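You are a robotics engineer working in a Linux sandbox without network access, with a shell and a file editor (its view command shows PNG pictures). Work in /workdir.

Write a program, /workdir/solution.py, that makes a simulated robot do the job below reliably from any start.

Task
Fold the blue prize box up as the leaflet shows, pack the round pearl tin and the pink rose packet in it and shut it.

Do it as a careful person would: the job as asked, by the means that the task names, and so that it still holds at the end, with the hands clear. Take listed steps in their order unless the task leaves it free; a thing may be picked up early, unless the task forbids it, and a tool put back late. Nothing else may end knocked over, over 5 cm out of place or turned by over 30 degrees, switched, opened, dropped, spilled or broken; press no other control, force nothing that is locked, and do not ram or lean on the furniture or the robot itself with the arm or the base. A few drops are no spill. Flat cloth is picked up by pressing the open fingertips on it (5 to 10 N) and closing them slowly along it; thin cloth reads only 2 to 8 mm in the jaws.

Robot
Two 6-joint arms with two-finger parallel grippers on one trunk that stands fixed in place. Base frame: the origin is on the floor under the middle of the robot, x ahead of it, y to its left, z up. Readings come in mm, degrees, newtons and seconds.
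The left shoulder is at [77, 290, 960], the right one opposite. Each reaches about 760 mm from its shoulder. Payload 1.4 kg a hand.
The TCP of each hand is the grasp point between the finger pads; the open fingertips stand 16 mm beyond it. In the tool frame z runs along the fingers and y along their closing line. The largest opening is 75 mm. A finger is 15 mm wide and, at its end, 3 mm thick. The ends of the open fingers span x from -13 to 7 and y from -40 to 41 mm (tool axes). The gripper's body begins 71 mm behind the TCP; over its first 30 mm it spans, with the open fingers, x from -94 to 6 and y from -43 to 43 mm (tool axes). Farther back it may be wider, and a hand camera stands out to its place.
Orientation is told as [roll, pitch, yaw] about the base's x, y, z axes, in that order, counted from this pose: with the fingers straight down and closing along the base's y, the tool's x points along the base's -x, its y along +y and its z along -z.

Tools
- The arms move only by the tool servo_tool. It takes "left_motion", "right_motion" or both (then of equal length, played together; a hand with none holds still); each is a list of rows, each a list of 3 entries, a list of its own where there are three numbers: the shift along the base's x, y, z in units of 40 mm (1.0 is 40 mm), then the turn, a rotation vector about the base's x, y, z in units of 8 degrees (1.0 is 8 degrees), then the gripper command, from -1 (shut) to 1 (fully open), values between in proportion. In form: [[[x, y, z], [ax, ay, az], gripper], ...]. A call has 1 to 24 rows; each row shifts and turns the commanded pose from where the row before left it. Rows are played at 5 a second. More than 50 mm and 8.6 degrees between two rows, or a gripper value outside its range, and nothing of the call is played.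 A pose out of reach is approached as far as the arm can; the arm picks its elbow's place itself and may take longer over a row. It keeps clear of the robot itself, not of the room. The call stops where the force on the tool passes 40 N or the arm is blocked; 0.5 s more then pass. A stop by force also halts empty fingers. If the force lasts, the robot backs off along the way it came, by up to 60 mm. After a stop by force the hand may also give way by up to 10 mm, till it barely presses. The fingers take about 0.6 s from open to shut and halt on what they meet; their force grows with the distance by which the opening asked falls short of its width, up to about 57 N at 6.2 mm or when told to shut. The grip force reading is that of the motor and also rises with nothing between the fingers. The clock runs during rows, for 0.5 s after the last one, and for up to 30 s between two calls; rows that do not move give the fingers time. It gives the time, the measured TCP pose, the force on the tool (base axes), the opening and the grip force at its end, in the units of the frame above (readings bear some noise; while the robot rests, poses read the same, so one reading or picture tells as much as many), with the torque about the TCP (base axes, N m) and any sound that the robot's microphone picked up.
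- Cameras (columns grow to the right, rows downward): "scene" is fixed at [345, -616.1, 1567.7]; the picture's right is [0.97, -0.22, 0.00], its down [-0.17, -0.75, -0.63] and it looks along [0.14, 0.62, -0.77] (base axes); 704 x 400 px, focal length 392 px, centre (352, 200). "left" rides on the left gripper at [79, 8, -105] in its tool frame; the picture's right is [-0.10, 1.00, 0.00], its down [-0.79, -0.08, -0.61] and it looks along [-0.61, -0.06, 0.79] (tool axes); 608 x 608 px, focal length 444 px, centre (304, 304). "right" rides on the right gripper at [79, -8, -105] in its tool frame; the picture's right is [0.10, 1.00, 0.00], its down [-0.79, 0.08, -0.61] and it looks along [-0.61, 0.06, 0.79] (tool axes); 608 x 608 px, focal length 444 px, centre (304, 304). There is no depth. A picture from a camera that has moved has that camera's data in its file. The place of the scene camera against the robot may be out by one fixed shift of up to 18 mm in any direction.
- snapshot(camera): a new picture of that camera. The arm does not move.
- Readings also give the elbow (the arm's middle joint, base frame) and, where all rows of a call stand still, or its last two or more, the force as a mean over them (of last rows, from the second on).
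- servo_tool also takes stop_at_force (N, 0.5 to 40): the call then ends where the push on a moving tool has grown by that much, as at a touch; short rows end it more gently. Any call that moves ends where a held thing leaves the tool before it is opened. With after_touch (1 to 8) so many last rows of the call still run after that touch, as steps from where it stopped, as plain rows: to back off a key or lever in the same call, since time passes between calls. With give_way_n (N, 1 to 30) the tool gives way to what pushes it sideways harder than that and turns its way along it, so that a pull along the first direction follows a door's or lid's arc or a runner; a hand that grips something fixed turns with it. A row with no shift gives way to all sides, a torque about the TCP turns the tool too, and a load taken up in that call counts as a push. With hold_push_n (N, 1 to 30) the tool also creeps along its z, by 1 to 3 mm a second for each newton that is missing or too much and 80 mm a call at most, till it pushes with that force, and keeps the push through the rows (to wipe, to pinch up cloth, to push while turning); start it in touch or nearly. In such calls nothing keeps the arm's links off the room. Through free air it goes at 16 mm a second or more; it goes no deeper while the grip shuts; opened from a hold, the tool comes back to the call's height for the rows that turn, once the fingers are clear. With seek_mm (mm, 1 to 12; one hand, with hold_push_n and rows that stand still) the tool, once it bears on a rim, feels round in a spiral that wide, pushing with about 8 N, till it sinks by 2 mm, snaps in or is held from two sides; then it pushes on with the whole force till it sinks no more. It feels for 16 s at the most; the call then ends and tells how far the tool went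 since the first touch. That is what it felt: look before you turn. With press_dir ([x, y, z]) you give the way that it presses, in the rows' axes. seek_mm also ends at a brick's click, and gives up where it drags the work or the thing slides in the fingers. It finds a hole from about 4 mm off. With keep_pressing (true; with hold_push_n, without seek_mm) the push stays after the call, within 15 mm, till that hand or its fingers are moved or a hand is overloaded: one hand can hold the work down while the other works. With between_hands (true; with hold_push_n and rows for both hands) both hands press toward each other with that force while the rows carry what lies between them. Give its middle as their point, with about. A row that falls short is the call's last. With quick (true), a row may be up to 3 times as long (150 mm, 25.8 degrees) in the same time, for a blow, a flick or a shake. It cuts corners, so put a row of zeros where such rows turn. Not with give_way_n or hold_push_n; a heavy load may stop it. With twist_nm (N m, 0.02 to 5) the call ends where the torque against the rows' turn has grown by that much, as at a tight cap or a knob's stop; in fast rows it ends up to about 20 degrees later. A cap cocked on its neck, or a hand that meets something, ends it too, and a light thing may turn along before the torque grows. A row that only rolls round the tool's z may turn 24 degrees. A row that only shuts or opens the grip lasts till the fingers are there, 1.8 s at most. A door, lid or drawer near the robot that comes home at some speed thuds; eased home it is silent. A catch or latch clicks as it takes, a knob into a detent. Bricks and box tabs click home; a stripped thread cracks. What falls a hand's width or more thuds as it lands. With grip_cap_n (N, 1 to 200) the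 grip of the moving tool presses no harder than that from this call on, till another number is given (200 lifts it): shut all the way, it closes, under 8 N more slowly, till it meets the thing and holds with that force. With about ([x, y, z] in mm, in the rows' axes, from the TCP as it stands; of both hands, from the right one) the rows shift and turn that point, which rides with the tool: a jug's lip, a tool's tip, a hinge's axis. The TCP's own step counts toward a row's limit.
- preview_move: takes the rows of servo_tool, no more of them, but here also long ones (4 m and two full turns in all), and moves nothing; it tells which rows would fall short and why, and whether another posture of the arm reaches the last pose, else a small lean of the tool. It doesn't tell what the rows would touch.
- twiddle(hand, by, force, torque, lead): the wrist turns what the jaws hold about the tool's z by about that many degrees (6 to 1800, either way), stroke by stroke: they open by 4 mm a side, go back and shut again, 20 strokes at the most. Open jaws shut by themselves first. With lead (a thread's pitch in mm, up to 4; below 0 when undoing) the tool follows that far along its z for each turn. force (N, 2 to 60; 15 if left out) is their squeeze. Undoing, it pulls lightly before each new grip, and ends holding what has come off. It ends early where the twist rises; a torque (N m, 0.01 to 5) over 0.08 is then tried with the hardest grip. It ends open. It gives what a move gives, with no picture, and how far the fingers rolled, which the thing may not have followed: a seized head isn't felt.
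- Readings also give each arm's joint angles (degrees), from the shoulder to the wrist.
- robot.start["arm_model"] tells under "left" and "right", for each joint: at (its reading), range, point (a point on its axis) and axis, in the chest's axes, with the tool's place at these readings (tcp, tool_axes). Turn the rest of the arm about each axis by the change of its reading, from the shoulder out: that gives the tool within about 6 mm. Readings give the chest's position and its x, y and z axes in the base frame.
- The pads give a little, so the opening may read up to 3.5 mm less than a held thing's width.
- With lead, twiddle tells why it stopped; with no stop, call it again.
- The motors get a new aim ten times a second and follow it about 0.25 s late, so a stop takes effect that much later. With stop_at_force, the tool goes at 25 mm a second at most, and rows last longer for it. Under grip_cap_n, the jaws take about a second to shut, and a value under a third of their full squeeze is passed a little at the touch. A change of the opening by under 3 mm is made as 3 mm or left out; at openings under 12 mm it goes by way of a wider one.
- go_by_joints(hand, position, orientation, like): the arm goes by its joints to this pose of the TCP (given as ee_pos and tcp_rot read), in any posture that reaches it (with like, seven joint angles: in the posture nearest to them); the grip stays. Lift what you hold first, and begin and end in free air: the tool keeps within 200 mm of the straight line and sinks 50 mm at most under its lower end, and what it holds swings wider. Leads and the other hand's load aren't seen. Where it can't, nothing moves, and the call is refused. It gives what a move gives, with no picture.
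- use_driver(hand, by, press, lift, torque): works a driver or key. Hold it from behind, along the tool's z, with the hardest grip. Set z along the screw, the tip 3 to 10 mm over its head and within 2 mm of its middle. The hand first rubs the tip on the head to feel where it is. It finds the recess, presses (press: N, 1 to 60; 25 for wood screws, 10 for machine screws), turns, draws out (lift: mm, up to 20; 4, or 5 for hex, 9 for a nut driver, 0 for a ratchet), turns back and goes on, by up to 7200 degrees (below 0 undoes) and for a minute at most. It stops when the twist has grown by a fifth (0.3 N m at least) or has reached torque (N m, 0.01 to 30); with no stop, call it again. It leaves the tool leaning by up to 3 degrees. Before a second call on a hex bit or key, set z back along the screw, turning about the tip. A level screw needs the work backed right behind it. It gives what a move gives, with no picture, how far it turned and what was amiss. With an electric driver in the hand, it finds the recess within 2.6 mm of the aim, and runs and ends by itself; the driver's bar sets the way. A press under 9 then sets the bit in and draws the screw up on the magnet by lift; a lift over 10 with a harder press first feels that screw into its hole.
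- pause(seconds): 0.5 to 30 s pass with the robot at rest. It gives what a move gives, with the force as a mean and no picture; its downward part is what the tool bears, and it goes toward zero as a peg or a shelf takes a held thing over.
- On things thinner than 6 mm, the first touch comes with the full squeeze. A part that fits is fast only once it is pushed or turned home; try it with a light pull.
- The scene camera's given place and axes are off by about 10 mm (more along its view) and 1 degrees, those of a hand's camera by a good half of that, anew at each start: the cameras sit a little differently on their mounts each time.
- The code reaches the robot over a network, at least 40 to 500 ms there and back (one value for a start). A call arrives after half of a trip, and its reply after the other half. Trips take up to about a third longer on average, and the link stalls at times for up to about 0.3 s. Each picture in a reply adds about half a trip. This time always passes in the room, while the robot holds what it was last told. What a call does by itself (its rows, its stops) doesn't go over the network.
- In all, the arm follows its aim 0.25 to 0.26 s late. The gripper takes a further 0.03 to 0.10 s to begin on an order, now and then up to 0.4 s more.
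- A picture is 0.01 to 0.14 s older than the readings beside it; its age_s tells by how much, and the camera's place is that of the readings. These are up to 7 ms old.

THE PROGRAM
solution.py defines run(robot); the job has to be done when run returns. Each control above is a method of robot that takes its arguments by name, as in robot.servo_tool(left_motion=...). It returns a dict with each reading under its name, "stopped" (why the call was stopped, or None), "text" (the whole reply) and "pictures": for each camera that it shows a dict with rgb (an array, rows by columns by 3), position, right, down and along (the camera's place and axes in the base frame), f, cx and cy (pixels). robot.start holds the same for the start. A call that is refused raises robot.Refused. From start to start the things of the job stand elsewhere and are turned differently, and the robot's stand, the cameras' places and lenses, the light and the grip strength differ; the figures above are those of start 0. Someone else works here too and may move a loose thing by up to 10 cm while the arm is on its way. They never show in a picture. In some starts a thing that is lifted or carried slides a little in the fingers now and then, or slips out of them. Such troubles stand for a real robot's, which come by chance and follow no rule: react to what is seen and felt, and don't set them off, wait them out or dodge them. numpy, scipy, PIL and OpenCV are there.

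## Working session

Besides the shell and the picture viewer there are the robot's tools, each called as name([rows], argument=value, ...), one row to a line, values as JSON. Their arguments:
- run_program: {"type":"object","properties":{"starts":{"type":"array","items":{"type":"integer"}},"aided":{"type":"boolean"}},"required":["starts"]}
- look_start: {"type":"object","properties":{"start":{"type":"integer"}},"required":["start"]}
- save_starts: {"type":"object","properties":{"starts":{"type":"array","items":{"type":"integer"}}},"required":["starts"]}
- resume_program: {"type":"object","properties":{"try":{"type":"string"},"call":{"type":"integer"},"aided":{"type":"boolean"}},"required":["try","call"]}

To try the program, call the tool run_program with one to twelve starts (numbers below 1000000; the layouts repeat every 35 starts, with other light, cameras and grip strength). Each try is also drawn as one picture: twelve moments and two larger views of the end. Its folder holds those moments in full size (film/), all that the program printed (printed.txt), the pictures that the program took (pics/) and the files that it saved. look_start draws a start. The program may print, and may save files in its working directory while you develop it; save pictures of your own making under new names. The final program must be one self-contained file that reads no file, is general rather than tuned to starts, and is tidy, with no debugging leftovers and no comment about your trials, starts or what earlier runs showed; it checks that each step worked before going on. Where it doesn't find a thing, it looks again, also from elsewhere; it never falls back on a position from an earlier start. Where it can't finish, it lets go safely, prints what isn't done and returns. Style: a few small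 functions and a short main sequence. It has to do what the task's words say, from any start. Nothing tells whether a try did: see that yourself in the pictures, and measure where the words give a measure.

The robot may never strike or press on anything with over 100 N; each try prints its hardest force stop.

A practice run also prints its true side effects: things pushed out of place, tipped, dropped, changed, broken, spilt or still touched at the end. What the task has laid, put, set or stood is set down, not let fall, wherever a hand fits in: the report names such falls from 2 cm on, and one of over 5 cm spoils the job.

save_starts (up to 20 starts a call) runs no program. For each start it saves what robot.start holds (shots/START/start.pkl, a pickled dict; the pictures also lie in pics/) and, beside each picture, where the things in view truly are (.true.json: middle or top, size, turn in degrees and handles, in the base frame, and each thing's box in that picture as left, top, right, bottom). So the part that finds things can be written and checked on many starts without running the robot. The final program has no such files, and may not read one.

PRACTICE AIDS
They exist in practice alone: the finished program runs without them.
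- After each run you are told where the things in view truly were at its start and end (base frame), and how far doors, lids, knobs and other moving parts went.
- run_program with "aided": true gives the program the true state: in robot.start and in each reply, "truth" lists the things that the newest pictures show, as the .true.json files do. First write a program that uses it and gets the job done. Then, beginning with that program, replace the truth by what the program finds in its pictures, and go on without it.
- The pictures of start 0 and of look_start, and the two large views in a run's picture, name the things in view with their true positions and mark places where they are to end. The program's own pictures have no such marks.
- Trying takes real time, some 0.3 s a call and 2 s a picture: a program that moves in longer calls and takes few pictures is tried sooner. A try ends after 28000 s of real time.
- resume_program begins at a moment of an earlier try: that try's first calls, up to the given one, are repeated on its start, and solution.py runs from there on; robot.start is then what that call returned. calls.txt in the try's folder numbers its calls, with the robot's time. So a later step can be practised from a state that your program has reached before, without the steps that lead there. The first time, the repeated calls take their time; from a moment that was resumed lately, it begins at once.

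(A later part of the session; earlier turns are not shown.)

```bash
cd /workdir; ls; wc -l src/*.py dev/*.py; cat src/a_base.py src/b_box.py
```

```text
dev
pics
runs
shots
solution.py
src
start0
  117 src/a_base.py
   92 src/b_box.py
  126 src/c_vision.py
  156 src/d_model.py
  102 src/e_rig.py
  128 src/f_plan.py
   70 src/g_fold.py
   34 dev/body.py
   22 dev/col.py
    9 dev/core.py
   40 dev/err.py
   28 dev/err2.py
   56 dev/fit0.py
   69 dev/fit1.py
   28 dev/geo.py
   15 dev/kp.py
   95 dev/lab.py
  109 dev/lib.py
   12 dev/mont.py
   24 dev/ov.py
   17 dev/t1.py
 1349 total
"""Fold the blue prize box, pack the pearl tin and the rose packet in it and shut it.

Lengths are in mm and angles in degrees. In the box's frame the origin is under the middle of its floor,
x points away from the robot, y towards the front wall and z up.
"""
from itertools import product

import cv2
import numpy as np
from scipy.spatial import cKDTree
from scipy.spatial.distance import cdist
from scipy.spatial.transform import Rotation

HANDS = {"left": 1, "right": -1}
X, Y, Z = np.eye(3)


class Failed(Exception):
    """A step of the job could not be done."""


# ---------------------------------------------------------------- geometry

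def vec(*values):
    return np.array(values, float)


def unit(v):
    return v / np.maximum(np.linalg.norm(v, axis=-1, keepdims=True), 1e-9)


def turn(rotation_vector):
    return cv2.Rodrigues(np.radians(rotation_vector))[0]


def turn_vector(matrix):
    return Rotation.from_matrix(matrix).as_rotvec(degrees=True)


def tool_axes(roll, pitch, yaw):
    return Rotation.from_euler("xyz", [roll, pitch, yaw], degrees=True).as_matrix() @ np.diag([-1.0, 1, -1])


# ---------------------------------------------------------------- arms

TIP = vec(1.5, 0, 16)           # middle of the shut fingers' end, in the tool frame
UPPER_ARM, FOREARM, WRIST, TOOL = vec(0, 0, 264), vec(-60, 0, 245), vec(0, 0, 74), vec(44, 0, 166.5)
JOINT_MIN, JOINT_MAX = vec(-148, -88, 32, -88, 2, -118), vec(173, 118, 175, 88, 178, 118)

STIFFNESS = np.radians(vec(80, 80, 80, 10, 10, 10))     # N m a degree
STICKING = vec(0.2, 0.4, 0.45, 0.3, 0.3, 0.3)           # how far each joint trails its command


def arm_root(hand):
    return vec(60, 300 * HANDS[hand], 960)


def joint_angles(hand, position, axes):
    """The joint angles for a TCP pose, and how much farther the arm could stretch."""
    side = HANDS[hand]
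    wrist = position - axes @ TOOL - arm_root(hand)
    out = unit(wrist * (1, 1, 0))
    across = np.cross(Z, out)
    link = unit(axes[:, 2] - (axes[:, 2] @ across) * across)
    end = wrist - WRIST[2] * link - 20 * out
    upper, fore, span = UPPER_ARM[2], np.linalg.norm(FOREARM), np.linalg.norm(end)
    bend = np.arccos(np.clip((span ** 2 - upper ** 2 - fore ** 2) / (2 * upper * fore), -1, 1))
    shoulder = np.arctan2(end @ out, end[2]) - np.arctan2(fore * np.sin(bend), upper + fore * np.cos(bend))
    elbow = bend + np.arctan2(-FOREARM[0], FOREARM[2])
    pitch = np.arctan2(link @ out, link[2]) % (2 * np.pi) - shoulder - elbow
    neutral = np.cross(across, link)
    roll = np.arctan2(np.cross(axes[:, 0], neutral) @ axes[:, 2], neutral @ axes[:, 0])
    angles = (-side * np.arctan2(out[1], out[0]), shoulder, elbow, pitch,
              np.pi / 2 + side * np.arcsin(axes[:, 2] @ across), side * roll)
    return np.degrees(angles), upper + fore - span


def joint_lines(hand, angles):
    """Direction of, and a point on, each joint's axis, and the TCP's pose."""
    side = HANDS[hand]
    links = (0 * X, 20 * X, UPPER_ARM, FOREARM, WRIST, 0 * X)
    hinges = (-side * Z, Y, Y, Y, -side * X, -side * Z)
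    point, frame, directions, points = arm_root(hand), np.eye(3), [], []
    for link, hinge, angle in zip(links, hinges, angles - vec(0, 0, 0, 0, 90, 0)):
        point = point + frame @ link
        directions.append(frame @ hinge)
        points.append(point)
        frame = frame @ turn(hinge * angle)
    return np.array(directions), np.array(points), (point + frame @ TOOL, frame)


def give_per_newton(hand, angles):
    """How far each joint's command must lead it for the fingertips to push along x, y or z."""
    directions, points, (position, axes) = joint_lines(hand, angles)
    return np.cross(directions, position + axes @ TIP - points) / 1000 / STIFFNESS[:, None]


def reach_margin(hand, position, axes):
    angles, stretch = joint_angles(hand, position, axes)
    return min(stretch - 3, np.min(angles - JOINT_MIN), np.min(JOINT_MAX - angles))


# Spread of an arm's faults: joint offsets, sag under weight (3 joints), play in the wrist (2), shift of its root.
ARM_SPREAD = np.r_[[1.0] * 6, [0.15] * 3, [0.3] * 2, [1.0] * 3]


def fault_effects(hand, position, axes):
    """Shift and turn of the TCP (6 rows) for a unit of each of the arm's faults."""
    directions, points, _ = joint_lines(hand, joint_angles(hand, position, axes)[0])
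    masses = ((1, 1.4, (points[1] + points[2]) / 2), (2, 1.0, (points[2] + points[3]) / 2),
              (3, 0.45, 0.3 * points[3] + 0.7 * points[4]), (4, 1.1, points[4] + axes @ vec(5, 0, 65)))
    load = np.array([sum(9.81e-3 * mass * np.cross(Z, centre - points[j]) @ directions[j]
                         for last, mass, centre in masses if last >= j) for j in range(6)])
    joints = np.c_[np.radians(np.cross(directions, position - points)), directions].T
    return np.c_[joints, joints[:, 1:4] * load[1:4], joints[:, 3:5] * np.tanh(load[3:5] / 0.1), np.eye(6)[:, :3]]


# ---------------------------------------------------------------- the box

CARD = 2.6                      # thickness
HALF_X, HALF_Y, WALL = 91.5, 81.5, 48.0


def both_halves(*points):
    return list(points) + [(-x, y) for x, y in reversed(points)]


def cutting_pattern():
    """For each panel: its parent, the way it points from its crease, the crease's distance and its outline."""
    panels = {
        "floor": (None, X, 0, both_halves((91.5, -81.5), (91.5, 81.5))),
        "front": ("floor", Y, 81.5, both_halves((91.5, 81.5), (91.5, 130.3))),
        "rim": ("front", Y, 129.5, both_halves((89, 129.5), (88.6, 136.5))),
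        "inner": ("rim", Y, 136.5, both_halves((88.6, 136.5), (85.8, 182.4), (68.3, 182.4), (65.6, 185.4),
                                               (35.2, 185.4), (32.7, 182.4))),
        "back": ("floor", -Y, 81.6, both_halves((91.5, -130.4), (91.5, -81.5))),
        "lid": ("back", -Y, 129.7, both_halves((87.8, -283.2), (87.8, -129.7))),
        "flap": ("lid", -Y, 282.7, both_halves((70.4, -322.7), (82.2, -282.7)))}
    halves = {
        "side": ("floor", X, 91.5, [(91.5, -79), (139.4, -79), (139.4, 79), (91.5, 79)]),
        "front ear": ("side", Y, 78.1, [(94.8, 78), (137.5, 78), (137.5, 118.1), (127.5, 138.1), (94.8, 138.1)]),
        "back ear": ("side", -Y, 78.1, [(94.8, -78), (94.8, -133.7), (127.5, -133.7), (137.5, -113.8), (137.5, -78)]),
        "wing": ("lid", X, 87.0, [(87, -276.4), (126.9, -260.6), (126.9, -179.9), (115.9, -158.7), (102.8, -142.4),
                                  (87, -134.7)])}
    for where, flip in (("far ", 1), ("near ", -1)):
        for name, (parent, way, crease, outline) in halves.items():
            panels[where + name] = (where + parent if parent == "side" else parent, way * (flip, 1, 1), crease,
                                    [(flip * x, y) for x, y in outline][::flip])
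    return panels


PANELS = cutting_pattern()
NAMES = list(PANELS)
SLOTS = [[(x, 72.6), (x, 77.3), (x + 36.7, 77.3), (x + 36.7, 72.6)] for x in (32.0, -68.7)]


def carried_by():
    """Which creases (columns) move which panels (rows)."""
    table = np.eye(len(NAMES))
    for k, name in enumerate(NAMES[1:], 1):
        table[k] += table[NAMES.index(PANELS[name][0])]
    return table[:, 1:]


def edge_samples():
    """Points a millimetre apart on the upper and lower edges of all panels: panel, place and direction."""
    rows = []
    for k, outline in [(k, PANELS[name][3]) for k, name in enumerate(NAMES)] + [(0, slot) for slot in SLOTS]:
        for a, b in zip(np.array(outline), np.roll(outline, -1, axis=0)):
            count = int(np.ceil(np.linalg.norm(b - a)))
            rows += [(k, *(a + (b - a) * (i + 0.5) / count), z, *unit(b - a), 0)
                     for i in range(count) for z in (0.1, CARD - 0.1)]
    rows = np.array(rows)
    return rows[:, 0].astype(int), rows[:, 1:4], rows[:, 4:]


CARRIED_BY = carried_by()
EDGE_PANEL, EDGE_POINT, EDGE_WAY = edge_samples()


def fold(angles):
    """For these crease angles: each panel's turn and shift, and each crease's direction and place."""
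    turns, shifts, directions, points = [np.eye(3)], [np.zeros(3)], [], []
    for name, angle in zip(NAMES[1:], angles):
        parent, way, crease, _ = PANELS[name]
        k, axis, point = NAMES.index(parent), np.cross(way, Z), way * crease + Z * CARD / 2
        directions.append(turns[k] @ axis)
        points.append(turns[k] @ point + shifts[k])
        turns.append(turns[k] @ turn(axis * angle))
        shifts.append(points[-1] - turns[-1] @ point)
    return [np.array(part) for part in (turns, shifts, directions, points)]


def folded_edges(angles):
    turns, shifts = fold(angles)[:2]
    return np.einsum("nij,nj->ni", turns[EDGE_PANEL], EDGE_POINT) + shifts[EDGE_PANEL]


def with_angles(angles, changes):
    return np.array([changes.get(name, angle) for name, angle in zip(NAMES[1:], angles)])


def on_panel(angles, name, x, y):
    """Where a point of a panel's outside lies, which way the panel points and which way it folds."""
    turns, shifts = fold(angles)[:2]
    k = NAMES.index(name)
    return turns[k] @ vec(x, y, 0) + shifts[k], turns[k] @ PANELS[name][1], turns[k][:, 2]
```

```bash
cd /workdir; cat src/c_vision.py src/d_model.py
```

```text
# ---------------------------------------------------------------- pictures

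class View:
    """A pinhole camera at a known pose."""

    def __init__(self, picture, position, axes):
        self.position, self.axes = position, axes
        self.focal, self.centre = picture["f"], vec(picture["cx"], picture["cy"])
        self.shape = picture["rgb"].shape[:2]

    def local(self, points):
        return (points - self.position) @ self.axes

    def pixels(self, points):
        local = self.local(points)
        return local[..., :2] / np.maximum(local[..., 2:], 1.0) * self.focal + self.centre

    def rays(self, pixels):
        return np.c_[(pixels - self.centre) / self.focal, np.ones(len(pixels))] @ self.axes.T

    def on_level(self, pixels, height):
        rays = self.rays(pixels)
        return self.position + rays * ((height - self.position[2]) / np.minimum(rays[:, 2:], -1e-3))

    def holds(self, pixels, border=0):
        return np.all((pixels > border) & (pixels < vec(*self.shape[::-1]) - border), axis=-1)

    def fill(self, mask, corners, value, margin=0):
        """Draws the part of a flat polygon that is in front of the camera."""
        depth, kept = self.local(corners)[:, 2] - 15, []
        for a, b, da, db in zip(corners, np.roll(corners, -1, axis=0), depth, np.roll(depth, -1)):
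            kept += [a] * int(da > 0) + ([a + (b - a) * da / (da - db)] if da * db < 0 else [])
        if kept:
            points = np.round((self.pixels(np.array(kept)) + margin - 0.5) * 8).astype(np.int32)
            cv2.fillPoly(mask, [points], value, shift=3)


def given_pose(picture):
    axes = np.array([picture["right"], picture["down"], picture["along"]]).T
    return np.array(picture["position"], float), Rotation.from_matrix(axes).as_matrix()


def sample(image, pixels):
    pixels = (np.asarray(pixels) - 0.5).astype(np.float32)
    if pixels.ndim == 2:
        return sample(image, pixels[None] + 0.5)[0] if len(pixels) else np.zeros((0,) + image.shape[2:])
    return cv2.remap(image, pixels, None, cv2.INTER_LINEAR, borderMode=cv2.BORDER_REPLICATE)


def smooth(picture, sigma=0.9):
    return cv2.GaussianBlur(picture["rgb"].astype(np.float32), (0, 0), sigma)


def blueness(rgb):
    """Above 0.1 on the card and below -0.2 on the wooden table, in light or shade."""
    return (rgb[..., 2] - rgb[..., 0]) / (rgb[..., 2] + rgb[..., 0] + 12)


def ridge_points(image, least):
    """Places and uphill directions of the steps in a one-channel image."""
    gx, gy = cv2.Sobel(image, -1, 1, 0) / 8, cv2.Sobel(image, -1, 0, 1) / 8
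    slope = np.hypot(gx, gy)
    found = cv2.Canny((gx * 16).astype(np.int16), (gy * 16).astype(np.int16), 16 * least, 24 * least, L2gradient=True)
    v, u = np.nonzero(np.pad(found[3:-3, 3:-3], 3))
    v, u = v[::len(v) // 30000 + 1], u[::len(v) // 30000 + 1]
    pixels, normals = np.c_[u, v] + 0.5, unit(np.c_[gx[v, u], gy[v, u]])
    before, at, after = sample(slope, pixels - normals), slope[v, u], sample(slope, pixels + normals)
    peak = np.clip(0.5 * (before - after) / np.minimum(before - 2 * at + after, -1e-3), -1, 1)
    return pixels + normals * peak[:, None], normals


def card_outline(picture):
    """Where the card ends and the table begins: pixels and outward directions."""
    rgb = smooth(picture)
    blue = blueness(rgb)
    pixels, normals = ridge_points(rgb[..., 0] - 0.6 * rgb[..., 2], 2)
    wood = sample(blue, pixels + 2.5 * normals) < -0.2
    card = np.max([sample(blue, pixels - k * normals) for k in (3, 6, 9)], axis=0) > 0.1
    return pixels[wood & card][::2], normals[wood & card][::2]


def expected_outline(view, angles, margin=60):
    """The edge samples that form the folded card's outline in a view: indices, pixels and outward directions."""
    turns, shifts = fold(angles)[:2]
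    mask = np.zeros(np.add(view.shape, 2 * margin), np.uint8)
    for k, name in enumerate(NAMES):
        for z in (0, CARD):
            layer = np.zeros_like(mask) if k == 0 else mask
            for outline, value in [(PANELS[name][3], 1)] + [(slot, 0) for slot in SLOTS if k == 0]:
                view.fill(layer, np.c_[outline, [z] * len(outline)] @ turns[k].T + shifts[k], value, margin)
            mask |= layer
    frames = turns[EDGE_PANEL]
    points = np.einsum("nij,nj->ni", frames, EDGE_POINT) + shifts[EDGE_PANEL]
    ways = np.einsum("nij,nj->ni", frames, EDGE_WAY)
    cut, face = np.cross(ways, frames[:, :, 2]), frames[:, :, 2] * np.sign(EDGE_POINT[:, 2:] - 1)
    sight = view.position - points
    grazed = np.sum(sight * cut, axis=1) * np.sum(sight * face, axis=1) < 0
    pixels = view.pixels(points)
    normals = unit(view.pixels(points + ways) - pixels)[:, ::-1] * (1, -1)
    normals *= np.sign(np.sum((view.pixels(points + cut + face) - pixels) * normals, axis=1))[:, None]
    index = np.flatnonzero(grazed & view.holds(pixels, 4 - margin) & (view.local(points)[:, 2] > 20))
    beyond = (pixels[index] + 2.2 * normals[index] + margin).astype(int)
    index = index[mask[beyond[:, 1], beyond[:, 0]] == 0]
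    return index, pixels[index], normals[index]


def find_fingertip(picture, view, side, opening, reach=48):
    """How far a finger's end is from where a view in the tool frame expects it (pixels), and how clear it is."""
    corners = vec((6, 6.6, -4), (6, 2.4, 15), (6, 1.6, 16), (6, 0, 16), (-3, 0, 16), (-23, 0, -4))
    corners = view.pixels((corners + Y * opening / 2) * (1, side, 1))
    shade = np.log(smooth(picture) + 8)
    gx, gy = cv2.Sobel(shade, -1, 1, 0) / 8, cv2.Sobel(shade, -1, 0, 1) / 8
    shifts = np.stack(np.meshgrid(*[np.arange(-reach, reach, 0.5)] * 2), axis=-1)
    scores = []
    for a, b in zip(corners, corners[1:]):
        normal = unit(b - a)[::-1] * (1, -1)
        for point in np.linspace(a, b, int(np.linalg.norm(b - a) / 3) + 4)[1:-1]:
            step = sample(gx, shifts + point) * normal[0] + sample(gy, shifts + point) * normal[1]
            along = sample(gx, shifts + point) * normal[1] - sample(gy, shifts + point) * normal[0]
            excess = np.maximum(np.linalg.norm(step, axis=-1) - np.linalg.norm(along, axis=-1), 0)
            scores.append(np.sqrt(excess))
    score = np.mean(scores, axis=0)
    best = np.unravel_index(np.argmax(score), score.shape)
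    return shifts[best], score[best]


# ---------------------------------------------------------------- what is where

class World:
    """A Kalman estimate of the arms' faults, the cameras' mounts, the box's pose and its crease angles."""

    def __init__(self, start):
        spreads = {"left": ARM_SPREAD, "right": ARM_SPREAD, "left camera": [4.5] * 3 + [0.6] * 3,
                   "right camera": [4.5] * 3 + [0.6] * 3, "scene camera": [14] * 3 + [0.9] * 3,
                   "box": [15, 15, 0.3, 0.05, 0.05, 3], "creases": [0.05] * (len(NAMES) - 1), "play": [0.15] * 6}
        ends = np.cumsum([len(spread) for spread in spreads.values()])
        self.part = {name: np.arange(end - len(spread), end) for (name, spread), end in zip(spreads.items(), ends)}
        self.state = np.zeros(ends[-1])
        self.cover = np.diag(np.concatenate(list(spreads.values())) ** 2.0)
        self.mounts = {}
        for hand in HANDS:
            position, axes = given_pose(start["pictures"][hand])
            tool = tool_axes(*start[hand + "_tcp_rot"])
            self.mounts[hand] = tool.T @ (position - start[hand + "_ee_pos"]), tool.T @ axes

    def __getitem__(self, name):
        return self.state[self.part[name]]

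    def reset(self, index, values, spreads):
        """Replaces a part of the estimate by a fresh guess."""
        self.state[index] = values
        self.cover[index, :] = self.cover[:, index] = 0
        self.cover[index, index] = np.square(spreads)

    def box_may_have_moved(self, shift, yaw):
        index = self.part["box"][[0, 1, 5]]
        self.cover[index, index] += np.square([shift, shift, yaw])

    def expect(self, crease, angle, spread):
        self.reset(self.part["creases"][NAMES.index(crease) - 1], angle, spread)

    def angle(self, crease):
        return self["creases"][NAMES.index(crease) - 1]

    def doubt(self, crease):
        return np.sqrt(np.diag(self.cover)[self.part["creases"][NAMES.index(crease) - 1]])

    def box(self):
        pose = self["box"]
        return pose[:3], turn([pose[3], pose[4], 0]) @ turn(Z * pose[5])

    def true_pose(self, hand, position, axes):
        error = fault_effects(hand, position, axes) @ self[hand]
        return position + error[:3], turn(error[3:]) @ axes

    def read_pose(self, hand, position, axes):
        """What the arm reads when its TCP is truly at this pose."""
        error = fault_effects(hand, position, axes) @ self[hand]
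        error = fault_effects(hand, position - error[:3], turn(-error[3:]) @ axes) @ self[hand]
        return position - error[:3], turn(-error[3:]) @ axes

    def camera(self, name, picture):
        """A picture's true view in the base frame, and how the state shifts and turns it (6 rows)."""
        position, axes = given_pose(picture)
        effects, mount = np.zeros((6, len(self.state))), self[name + " camera"]
        if name == "scene":
            effects[:, self.part["scene camera"]] = np.eye(6)
            return View(picture, position + mount[:3], turn(mount[3:]) @ axes), effects
        offset, tilt = self.mounts[name]
        tool = axes @ tilt.T
        tcp = position - tool @ offset
        faults = fault_effects(name, tcp, tool)
        error = faults @ self[name] + faults[:, :6] @ self["play"]
        tool = turn(error[3:]) @ tool
        lever = tool @ (offset + mount[:3])
        faults[:3] += np.radians(np.cross(faults[3:].T, lever)).T
        effects[:, self.part[name]], effects[:, self.part["play"]] = faults, faults[:, :6]
        effects[:, self.part[name + " camera"]] = np.kron(np.eye(2), tool)
        return View(picture, tcp + error[:3] + lever, tool @ turn(mount[3:]) @ tilt), effects

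    def box_view(self, name, picture):
        view, (origin, frame) = self.camera(name, picture)[0], self.box()
        return View(picture, frame.T @ (view.position - origin), frame.T @ view.axes)

    def solve(self, prior, misses, slopes, weights):
        """One Gauss-Newton step from the state so far; gives the covariance that goes with it."""
        weighted = slopes.T * weights
        cover = np.linalg.solve(np.eye(len(prior)) + self.cover @ weighted @ slopes, self.cover)
        self.state = prior - cover @ weighted @ (misses + slopes @ (prior - self.state))
        return (cover + cover.T) / 2

    def see_fingers(self, hand, picture, opening):
        """Finds how a hand's camera sits on its mount from its own open fingers."""
        (offset, tilt), prior = self.mounts[hand], self.state.copy()
        nominal = View(picture, offset, tilt)
        shifts, scores = zip(*[find_fingertip(picture, nominal, side, opening) for side in (1, -1)])
        if min(scores) < 0.3 or np.linalg.norm(shifts[0] - shifts[1]) > 25:
            return False
        ends = np.array([vec(3, side * (opening / 2 + 1), 9) for side in (1, -1)])
        seen = nominal.pixels(ends) + shifts
        for _ in range(3):
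            mount = self[hand + " camera"]
            view = View(picture, offset + mount[:3], turn(mount[3:]) @ tilt)
            slopes = np.zeros((4, len(prior)))
            twice = np.repeat(ends, 2, axis=0)
            pulls = pixel_slopes(view, twice, np.tile(np.eye(2), (2, 1)))
            slopes[:, self.part[hand + " camera"]] = -twist_slopes(pulls, twice - view.position)
            cover = self.solve(prior, (view.pixels(ends) - seen).ravel(), slopes, np.ones(4))
        self.cover = cover
        return True

    def edge_misses(self, name, picture, index, pixels, normals):
        """How far the edge samples lie beyond the pixels matched to them, and how the state changes that."""
        view, effects = self.camera(name, picture)
        (origin, frame), (turns, shifts, directions, hinges) = self.box(), fold(self["creases"])
        panels = EDGE_PANEL[index]
        local = np.einsum("nij,nj->ni", turns[panels], EDGE_POINT[index]) + shifts[panels]
        points = local @ frame.T + origin
        pulls = pixel_slopes(view, points, normals)
        slopes = -twist_slopes(pulls, points - view.position) @ effects
        slopes[:, self.part["box"]] = twist_slopes(pulls, points - origin)
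        swings = np.radians(np.cross(directions, local[:, None] - hinges))
        slopes[:, self.part["creases"]] = np.einsum("nki,ni->nk", swings, pulls @ frame) * CARRIED_BY[panels]
        return np.sum((view.pixels(points) - pixels) * normals, axis=1), slopes

    def see_box(self, name, picture):
        """Fits the estimate to the card's outline in a picture; gives the share of the outline that it explains."""
        pixels, normals = card_outline(picture)
        if len(pixels) < 30:
            return 0.0
        self.reset(self.part["play"], 0, 0.15)
        prior = self.state.copy()
        for scale in (30, 20, 12, 8, 5, 3, 2, 1, 1):
            index, expected, ways = expected_outline(self.box_view(name, picture), self["creases"])
            if len(index) < 30:
                self.state = prior
                return 0.0
            lever = 10 + 3 * scale
            gaps, nearest = cKDTree(np.c_[expected, ways * lever]).query(np.c_[pixels, normals * lever])
            for _ in range(2):
                misses, slopes = self.edge_misses(name, picture, index[nearest], pixels, ways[nearest])
                weights = 1 / (1 + (gaps / (2 * scale + 3)) ** 4) / (scale ** 2 + misses ** 2) / 8
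                cover = self.solve(prior, misses, slopes, weights)
        share = np.mean((gaps < 6) & (np.abs(misses) < 2))
        if share > 0.5:
            self.cover = cover
        else:
            self.state = prior
        return share


def pixel_slopes(view, points, normals):
    """How far the points' pixels move along the normals for a shift of the points."""
    local = view.local(points)
    along = -np.sum(normals * local[:, :2], axis=1) / local[:, 2]
    return np.c_[normals, along] * (view.focal / local[:, 2:]) @ view.axes.T


def twist_slopes(pulls, levers):
    return np.c_[pulls, np.radians(np.cross(levers, pulls))]
```

```bash
cd /workdir; cat src/e_rig.py src/f_plan.py src/g_fold.py
```

```text
# ---------------------------------------------------------------- moving

class Aim:
    """Where a hand's fingertips are to be in the box's frame, how wide apart, and what force they are to exert."""

    def __init__(self, tip, axes, opening=0.0, push=(0, 0, 0)):
        self.tip, self.axes, self.opening, self.push = np.array(tip, float), axes, opening, np.array(push, float)

    def towards(self, other, share):
        return Aim(self.tip + share * (other.tip - self.tip),
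                   turn(share * turn_vector(other.axes @ self.axes.T)) @ self.axes,
                   self.opening + share * (other.opening - self.opening), self.push + share * (other.push - self.push))

    def placed(self, origin, frame):
        return Aim(origin + frame @ self.tip, frame @ self.axes, self.opening, frame @ self.push)

    def but(self, shift=0, **changes):
        return Aim(**{**vars(self), "tip": self.tip + shift, **changes})


class Rig:
    """The robot, moved by the true places of its fingertips."""

    def __init__(self, robot):
        self.robot, self.reading, self.world = robot, robot.start, World(robot.start)
        self.command, self.aim, self.lead = {}, {}, {}
        for hand in HANDS:
            self.settle(hand, 75)

    def settle(self, hand, opening):
        """Takes the place where a hand has come to rest as its aim."""
        position, axes = self.world.true_pose(hand, *self.read(hand))
        self.command[hand], self.lead[hand] = self.read(hand), np.zeros(6)
        self.aim[hand] = Aim(position + axes @ TIP, axes, opening)

    def read(self, hand):
        return np.array(self.reading[hand + "_ee_pos"]), tool_axes(*self.reading[hand + "_tcp_rot"])

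    def in_box(self, aim):
        origin, frame = self.world.box()
        return aim.placed(-frame.T @ origin, frame.T)

    def state(self, hand):
        """Where a hand truly is in the box's frame, with its force as the give of its joints tells it."""
        (position, axes), angles = self.world.true_pose(hand, *self.read(hand)), joint_angles(hand, *self.read(hand))[0]
        give = (joint_angles(hand, *self.command[hand])[0] - angles - self.lead[hand]) / STICKING
        push = np.linalg.lstsq(give_per_newton(hand, angles) / STICKING[:, None], give, rcond=None)[0]
        return self.in_box(Aim(position + axes @ TIP, axes, self.reading[hand + "_opening"], push))

    def angles_for(self, hand, aim):
        return joint_angles(hand, *self.world.read_pose(hand, aim.tip - aim.axes @ TIP, aim.axes))[0]

    def steps(self, paths, pace, rest):
        """Each hand's path cut into one aim a row, in the base frame."""
        steps = {hand: [self.aim[hand]] for hand in paths}
        for stage in zip(*paths.values()):
            legs = [(steps[hand][-1], aim.placed(*self.world.box())) for hand, aim in zip(paths, stage)]
            count = int(max(max(np.linalg.norm(b.tip - a.tip) / pace, np.linalg.norm(b.push - a.push) / 4,
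                                np.linalg.norm(turn_vector(b.axes @ a.axes.T)) / 6) for a, b in legs)) + 1
            for hand, (a, b) in zip(paths, legs):
                steps[hand] += [a.towards(b, (k + 1) / count) for k in range(count)]
        return {hand: aims + aims[-1:] * rest for hand, aims in steps.items()}

    def commands(self, hand, aims):
        """The poses to command so that the soft, sticking joints bring the hand to these aims."""
        angles, poses = [self.angles_for(hand, aim) for aim in aims], [self.command[hand]]
        for aim, before, now in zip(aims[1:], angles, angles[1:]):
            self.lead[hand] = np.clip(self.lead[hand] + 2 * (now - before), -STICKING, STICKING)
            poses.append(joint_lines(hand, now + self.lead[hand] + give_per_newton(hand, now) @ aim.push)[2])
        return poses

    def move(self, paths, pace=30, rest=0, **options):
        """Takes each given hand through its list of aims, pace mm a row; tells whether they went all the way."""
        steps, rows = self.steps(paths, pace, rest), {hand: [] for hand in paths}
        poses = {hand: self.commands(hand, aims) for hand, aims in steps.items()}
        moves = {hand: np.array([((b[0] - a[0]) / 40, turn_vector(b[1] @ a[1].T) / 8) for a, b in zip(way, way[1:])])
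                 for hand, way in poses.items()}
        parts = np.max([np.linalg.norm(way, axis=2) / (1.2, 1.05) for way in moves.values()], axis=(0, 2)) // 1 + 1
        for hand in paths:
            for (shift, spin), aim, count in zip(moves[hand], steps[hand][1:], parts.astype(int)):
                rows[hand] += [[(shift / count).tolist(), (spin / count).tolist(), aim.opening / 37.5 - 1]] * count
        for first in range(0, len(rows[hand]), 24):
            self.reading = self.robot.servo_tool(**{hand + "_motion": rows[hand][first:first + 24] for hand in rows},
                                                 **options)
            if self.reading["stopped"] or "out of reach" in self.reading["text"]:
                for hand in paths:
                    self.settle(hand, steps[hand][-1].opening)
                return False
        for hand in paths:
            self.command[hand], self.aim[hand] = poses[hand][-1], steps[hand][-1]
        return True

    def go(self, hand, *aims, **options):
        return self.move({hand: aims}, **options)

    def picture(self, camera):
        return self.robot.snapshot(camera=camera)["pictures"][camera]

    def look(self, camera):
        return self.world.see_box(camera, self.picture(camera))


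# ---------------------------------------------------------------- choosing how to hold the hands

BEAM = vec(-100, -450, 800), vec(152, 450, 855)     # corners of the beam that carries the arms
ARM_GAP = 30


def aim_angles(hand, aim):
    return joint_angles(hand, aim.tip - aim.axes @ TIP, aim.axes)[0]


def arm_balls(hand, angles, opening):
    """Centres and radii of balls that fill an arm, the fingers first."""
    directions, points, (position, axes) = joint_lines(hand, angles)
    rods = [((1.5, side * (opening / 2 + 1), 13, 3), (x, side * (opening / 2 + 12), -62, 12))
            for side in (1, -1) for x in (-6, -38, -70)]
    rods += [((x, -32, -80, 13), (x, 32, -80, 13)) for x in (-8, -44, -80)]
    rods += [((-44, 0, -105, 30), (-44, 0, -170, 30)), ((-20, 0, -118, 6), (87, 8 * HANDS[hand], -115, 17))]
    rods = np.array(rods)
    rods[..., :3] = rods[..., :3] @ axes.T + position
    motor = directions[4] * HANDS[hand]
    links = [(points[4] + 30 * motor, points[4] + 62 * motor), (points[3], points[4] + 45 * motor),
             (points[3] - 12 * directions[3], points[3] + 12 * directions[3]), (points[3], points[2])]
    rods = np.r_[rods, np.insert(links, 3, 34, axis=2)]
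    return np.linspace(rods[:, 0], rods[:, 1], 7, axis=1).reshape(-1, 4)


def gap_between(balls, others):
    return np.min(cdist(balls[:, :3], others[:, :3]) - balls[:, 3:] - others[:, 3], initial=99)


def body_gap(hand, balls):
    centres, radii = balls[:-14, :3], balls[:-14, 3]
    return min(np.min(np.linalg.norm(centres - np.clip(centres, *BEAM), axis=1) - radii) - 22,
               np.min(np.linalg.norm((centres - arm_root(hand))[:, :2], axis=1) - radii) - 75)


def stances(ahead, backs, asides, spins):
    """Ways to hold a hand, with their costs: the camera side faces ahead, then the hand is spun and leant.
    The first lean of each list is the best one."""
    upright = np.c_[ahead, np.cross(-Z, ahead), -Z]
    return [(((back - backs[0]) / 15) ** 2 + ((aside - asides[0]) / 20) ** 2,
             turn(np.cross(ahead, Z) * back) @ turn(ahead * aside) @ turn(Z * spin) @ upright)
            for back, aside, spin in product(backs, asides, spins)]


def by_joints(hand, start, end, count):
    """Aims on the way from one aim to another when every joint turns evenly."""
    way = np.linspace(aim_angles(hand, start), aim_angles(hand, end), count + 1)[1:]
    evenly = np.linspace((start.tip[2], start.opening), (end.tip[2], end.opening), count + 1)[1:]
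    poses = [joint_lines(hand, angles)[2] for angles in way]
    return [Aim((*(position + axes @ TIP)[:2], height), axes, opening)
            for (position, axes), (height, opening) in zip(poses, evenly)]


def above(aim, height=85):
    return aim.but(Z * max(height - aim.tip[2], 15), push=0 * Z)


def parked(rig, hand):
    side = HANDS[hand]
    return Aim((310, 310 * side, rig.world.box()[0][2] + 150), tool_axes(0, 0, -55 * side), 75)


def fits(rig, hand, path, card):
    """What it costs an arm to follow a path and the balls that it sweeps; None if it cannot."""
    box = rig.world.box()
    aims = [aim.placed(*box) for aim in path[::-(len(path) // 6 + 1)] + [path[0], above(path[0])]]
    swept, spare = [], 99
    for aim in aims + by_joints(hand, aims[-1], parked(rig, hand), 9)[:5]:
        angles = aim_angles(hand, aim)
        pushing = angles + give_per_newton(hand, angles) @ aim.push
        spare = min(spare, *(np.minimum(angles, pushing) - JOINT_MIN), *(JOINT_MAX - np.maximum(angles, pushing)))
        if spare < 4:
            return None
        balls = arm_balls(hand, angles, aim.opening)
        spare = min(spare, body_gap(hand, balls), 2 * gap_between(balls, card),
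                    np.min((balls[:, 2] - balls[:, 3])[balls[:, 3] > 11]) - box[0][2] - 10)
        swept.append(balls)
        if aim.push.any():
            swept.append(arm_balls(hand, pushing, aim.opening) - (0, 0, 0, 12))
            spare = min(spare, body_gap(hand, swept[-1]) - 10)
        if spare < 4:
            return None
    return 12 / spare, np.concatenate(swept)


def options(rig, hand, route, choices, handled):
    """The paths that a hand can follow, cheapest first. route gives the path for a way to hold the hand."""
    origin, frame = rig.world.box()
    edges = folded_edges(rig.world["creases"])
    moved = CARRIED_BY[:, [NAMES.index(name) - 1 for name in handled]].any(axis=1)
    card = np.insert(edges[(edges[:, 2] > 15) & ~moved[EDGE_PANEL]][::9] @ frame.T + origin, 3, 0, axis=1)
    found = []
    for cost, axes in choices:
        path = route(axes)
        fit = fits(rig, hand, path, card)
        if fit:
            found.append((cost + fit[0], path, fit[1]))
    return sorted(found, key=lambda option: option[0])


def plan(rig, *jobs, handled=()):
    """The cheapest paths for one of these jobs. A job gives, for each hand that takes part, a route and stances."""
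    best_cost, best = np.inf, None
    for job in jobs:
        lists = [options(rig, hand, *job[hand], handled) for hand in job]
        for chosen in sorted(product(*lists), key=lambda chosen: sum(option[0] for option in chosen))[:3000]:
            costs, paths, balls = zip(*chosen)
            if sum(costs) >= best_cost:
                break
            if len(balls) == 1 or (gap_between(balls[0][::3], balls[1][::3]) > ARM_GAP < gap_between(*balls)):
                best_cost, best = sum(costs), dict(zip(job, paths))
    if best is None:
        raise Failed("the hands cannot get at it")
    return best


def travel(rig, aims):
    """Takes hands through free air to these aims."""
    ways = {hand: by_joints(hand, rig.aim[hand], aim.placed(*rig.world.box()), 5) for hand, aim in aims.items()}
    if not rig.move({hand: [rig.in_box(aim) for aim in way] for hand, way in ways.items()}, pace=40, rest=1):
        raise Failed("an arm was held up on its way")


def park(rig, *hands):
    travel(rig, {hand: rig.in_box(parked(rig, hand)) for hand in hands})


# ---------------------------------------------------------------- folding

FINGER_END = np.array([(x, y, 0) for x in (-4.5, 4.5) for y in (-2.2, 2.2)])      # about TIP, in the tool frame
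FINGER_FLARE = np.array([(x, y, -1) for x in (-1, 0) for y in (-0.22, 0.22)])     # how those corners run upwards
SIDEWAYS = (0, 10, -10, 20, -20, 30, -30)


def leaning_on(axes, edge, depth, ahead):
    """Where the fingertips are when the shut fingers touch an edge ahead of them, depth mm up from their end."""
    corners = (FINGER_END + depth * FINGER_FLARE) @ axes.T
    corner = corners[np.argmax(corners @ ahead)]
    return edge - ahead * (corner @ ahead) - Z * corner[2]


def pressing(spot, hand, against=0 * Z):
    """The route and stances of a hand that holds the card down."""
    def route(axes):
        return [Aim((*spot, CARD + 3), axes), Aim((*spot, CARD - 1), axes, push=against - 16 * Z)]
    return route, stances(-HANDS[hand] * Y, (20, 0, 10, 30, 40), (0, 15, -15, 30, -30), range(0, 360, 30))


def prying(panel, spot, angles, shapes, force):
    """The route and stances of a finger that presses against a flat panel's edge and lifts it by friction."""
    ahead = -PANELS[panel][1]

    def route(axes):
        start = leaning_on(axes, vec(*spot, CARD), CARD, ahead) * (1, 1, 0) - Z * np.min(FINGER_END @ axes[2])
        path = [Aim(start - 9 * ahead + 6 * Z, axes), Aim(start - 7 * ahead, axes, push=-2.5 * Z),
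                Aim(start, axes, push=6 * ahead - 3 * Z)]
        for edge, out, fold_way in arc:
            path.append(Aim(start + edge - vec(*spot, 0), axes, push=force * min(5 * out[2], 1) * fold_way - 5 * out))
        return path + [path[-1].but(2 * out, push=0 * Z), path[-1].but(-25 * ahead, push=0 * Z)]
    arc = [on_panel(with_angles(angles, shape), panel, *spot) for shape in shapes]
    return route, stances(ahead, (0, -8, -15), SIDEWAYS, (0, 90, -90))


def sweeping(panel, spot, angles, shapes, depth, force, spins=(0, 90, -90), backs=(0, 10, -10, 20, -20)):
    """The route and stances of a finger that takes a raised panel by its edge and lays it over."""
    ahead = -PANELS[panel][1]

    def route(axes):
        path = []
        for k, (edge, out, fold_way) in enumerate(arc):
            by_face = leaning_on(axes, edge, depth, ahead)
            by_end = leaning_on(axes, edge - depth * out, 0, ahead)
            push = force * (k + 1) / len(arc) * fold_way
            on_edge = (by_face - by_end) @ ahead < 0
            path.append(Aim(by_face, axes, push=push - 1.5 * out * (out @ ahead < -0.3)) if on_edge
                        else Aim(by_end, axes, push=push))
        return [path[0].but(-12 * ahead, push=0 * Z)] + path
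    arc = [on_panel(with_angles(angles, shape), panel, *spot) for shape in shapes]
    return route, stances(ahead, backs, SIDEWAYS, spins)


def slide_box(rig, shift, yaw):
    """Drags the card over the table under two fingers."""
    def dragging(hand, spot):
        def route(axes):
            ends = [turn(Z * yaw * share) @ spot + shift * share for share in (0, 0.5, 1)]
            pull = 2.8 * unit(ends[2] - ends[0]) - 5 * Z
            return ([Aim(spot + 4 * Z, axes), Aim(spot, axes, push=-5 * Z)] + [Aim(end, axes, push=pull) for end in ends]
                    + [Aim(ends[2], axes)])
        return route, pressing(spot, hand)[1]
    paths = plan(rig, {"left": dragging("left", vec(20, 25, 2)), "right": dragging("right", vec(20, -250, 2))})
    travel(rig, {hand: above(path[0]) for hand, path in paths.items()})
    rig.move({hand: path + [above(path[-1])] for hand, path in paths.items()}, pace=15)
    rig.world.state[rig.world.part["box"]] += (*(rig.world.box()[1] @ shift), 0, 0, yaw)
    rig.world.box_may_have_moved(5 + 0.15 * np.linalg.norm(shift), 2 + 0.15 * abs(yaw))
```

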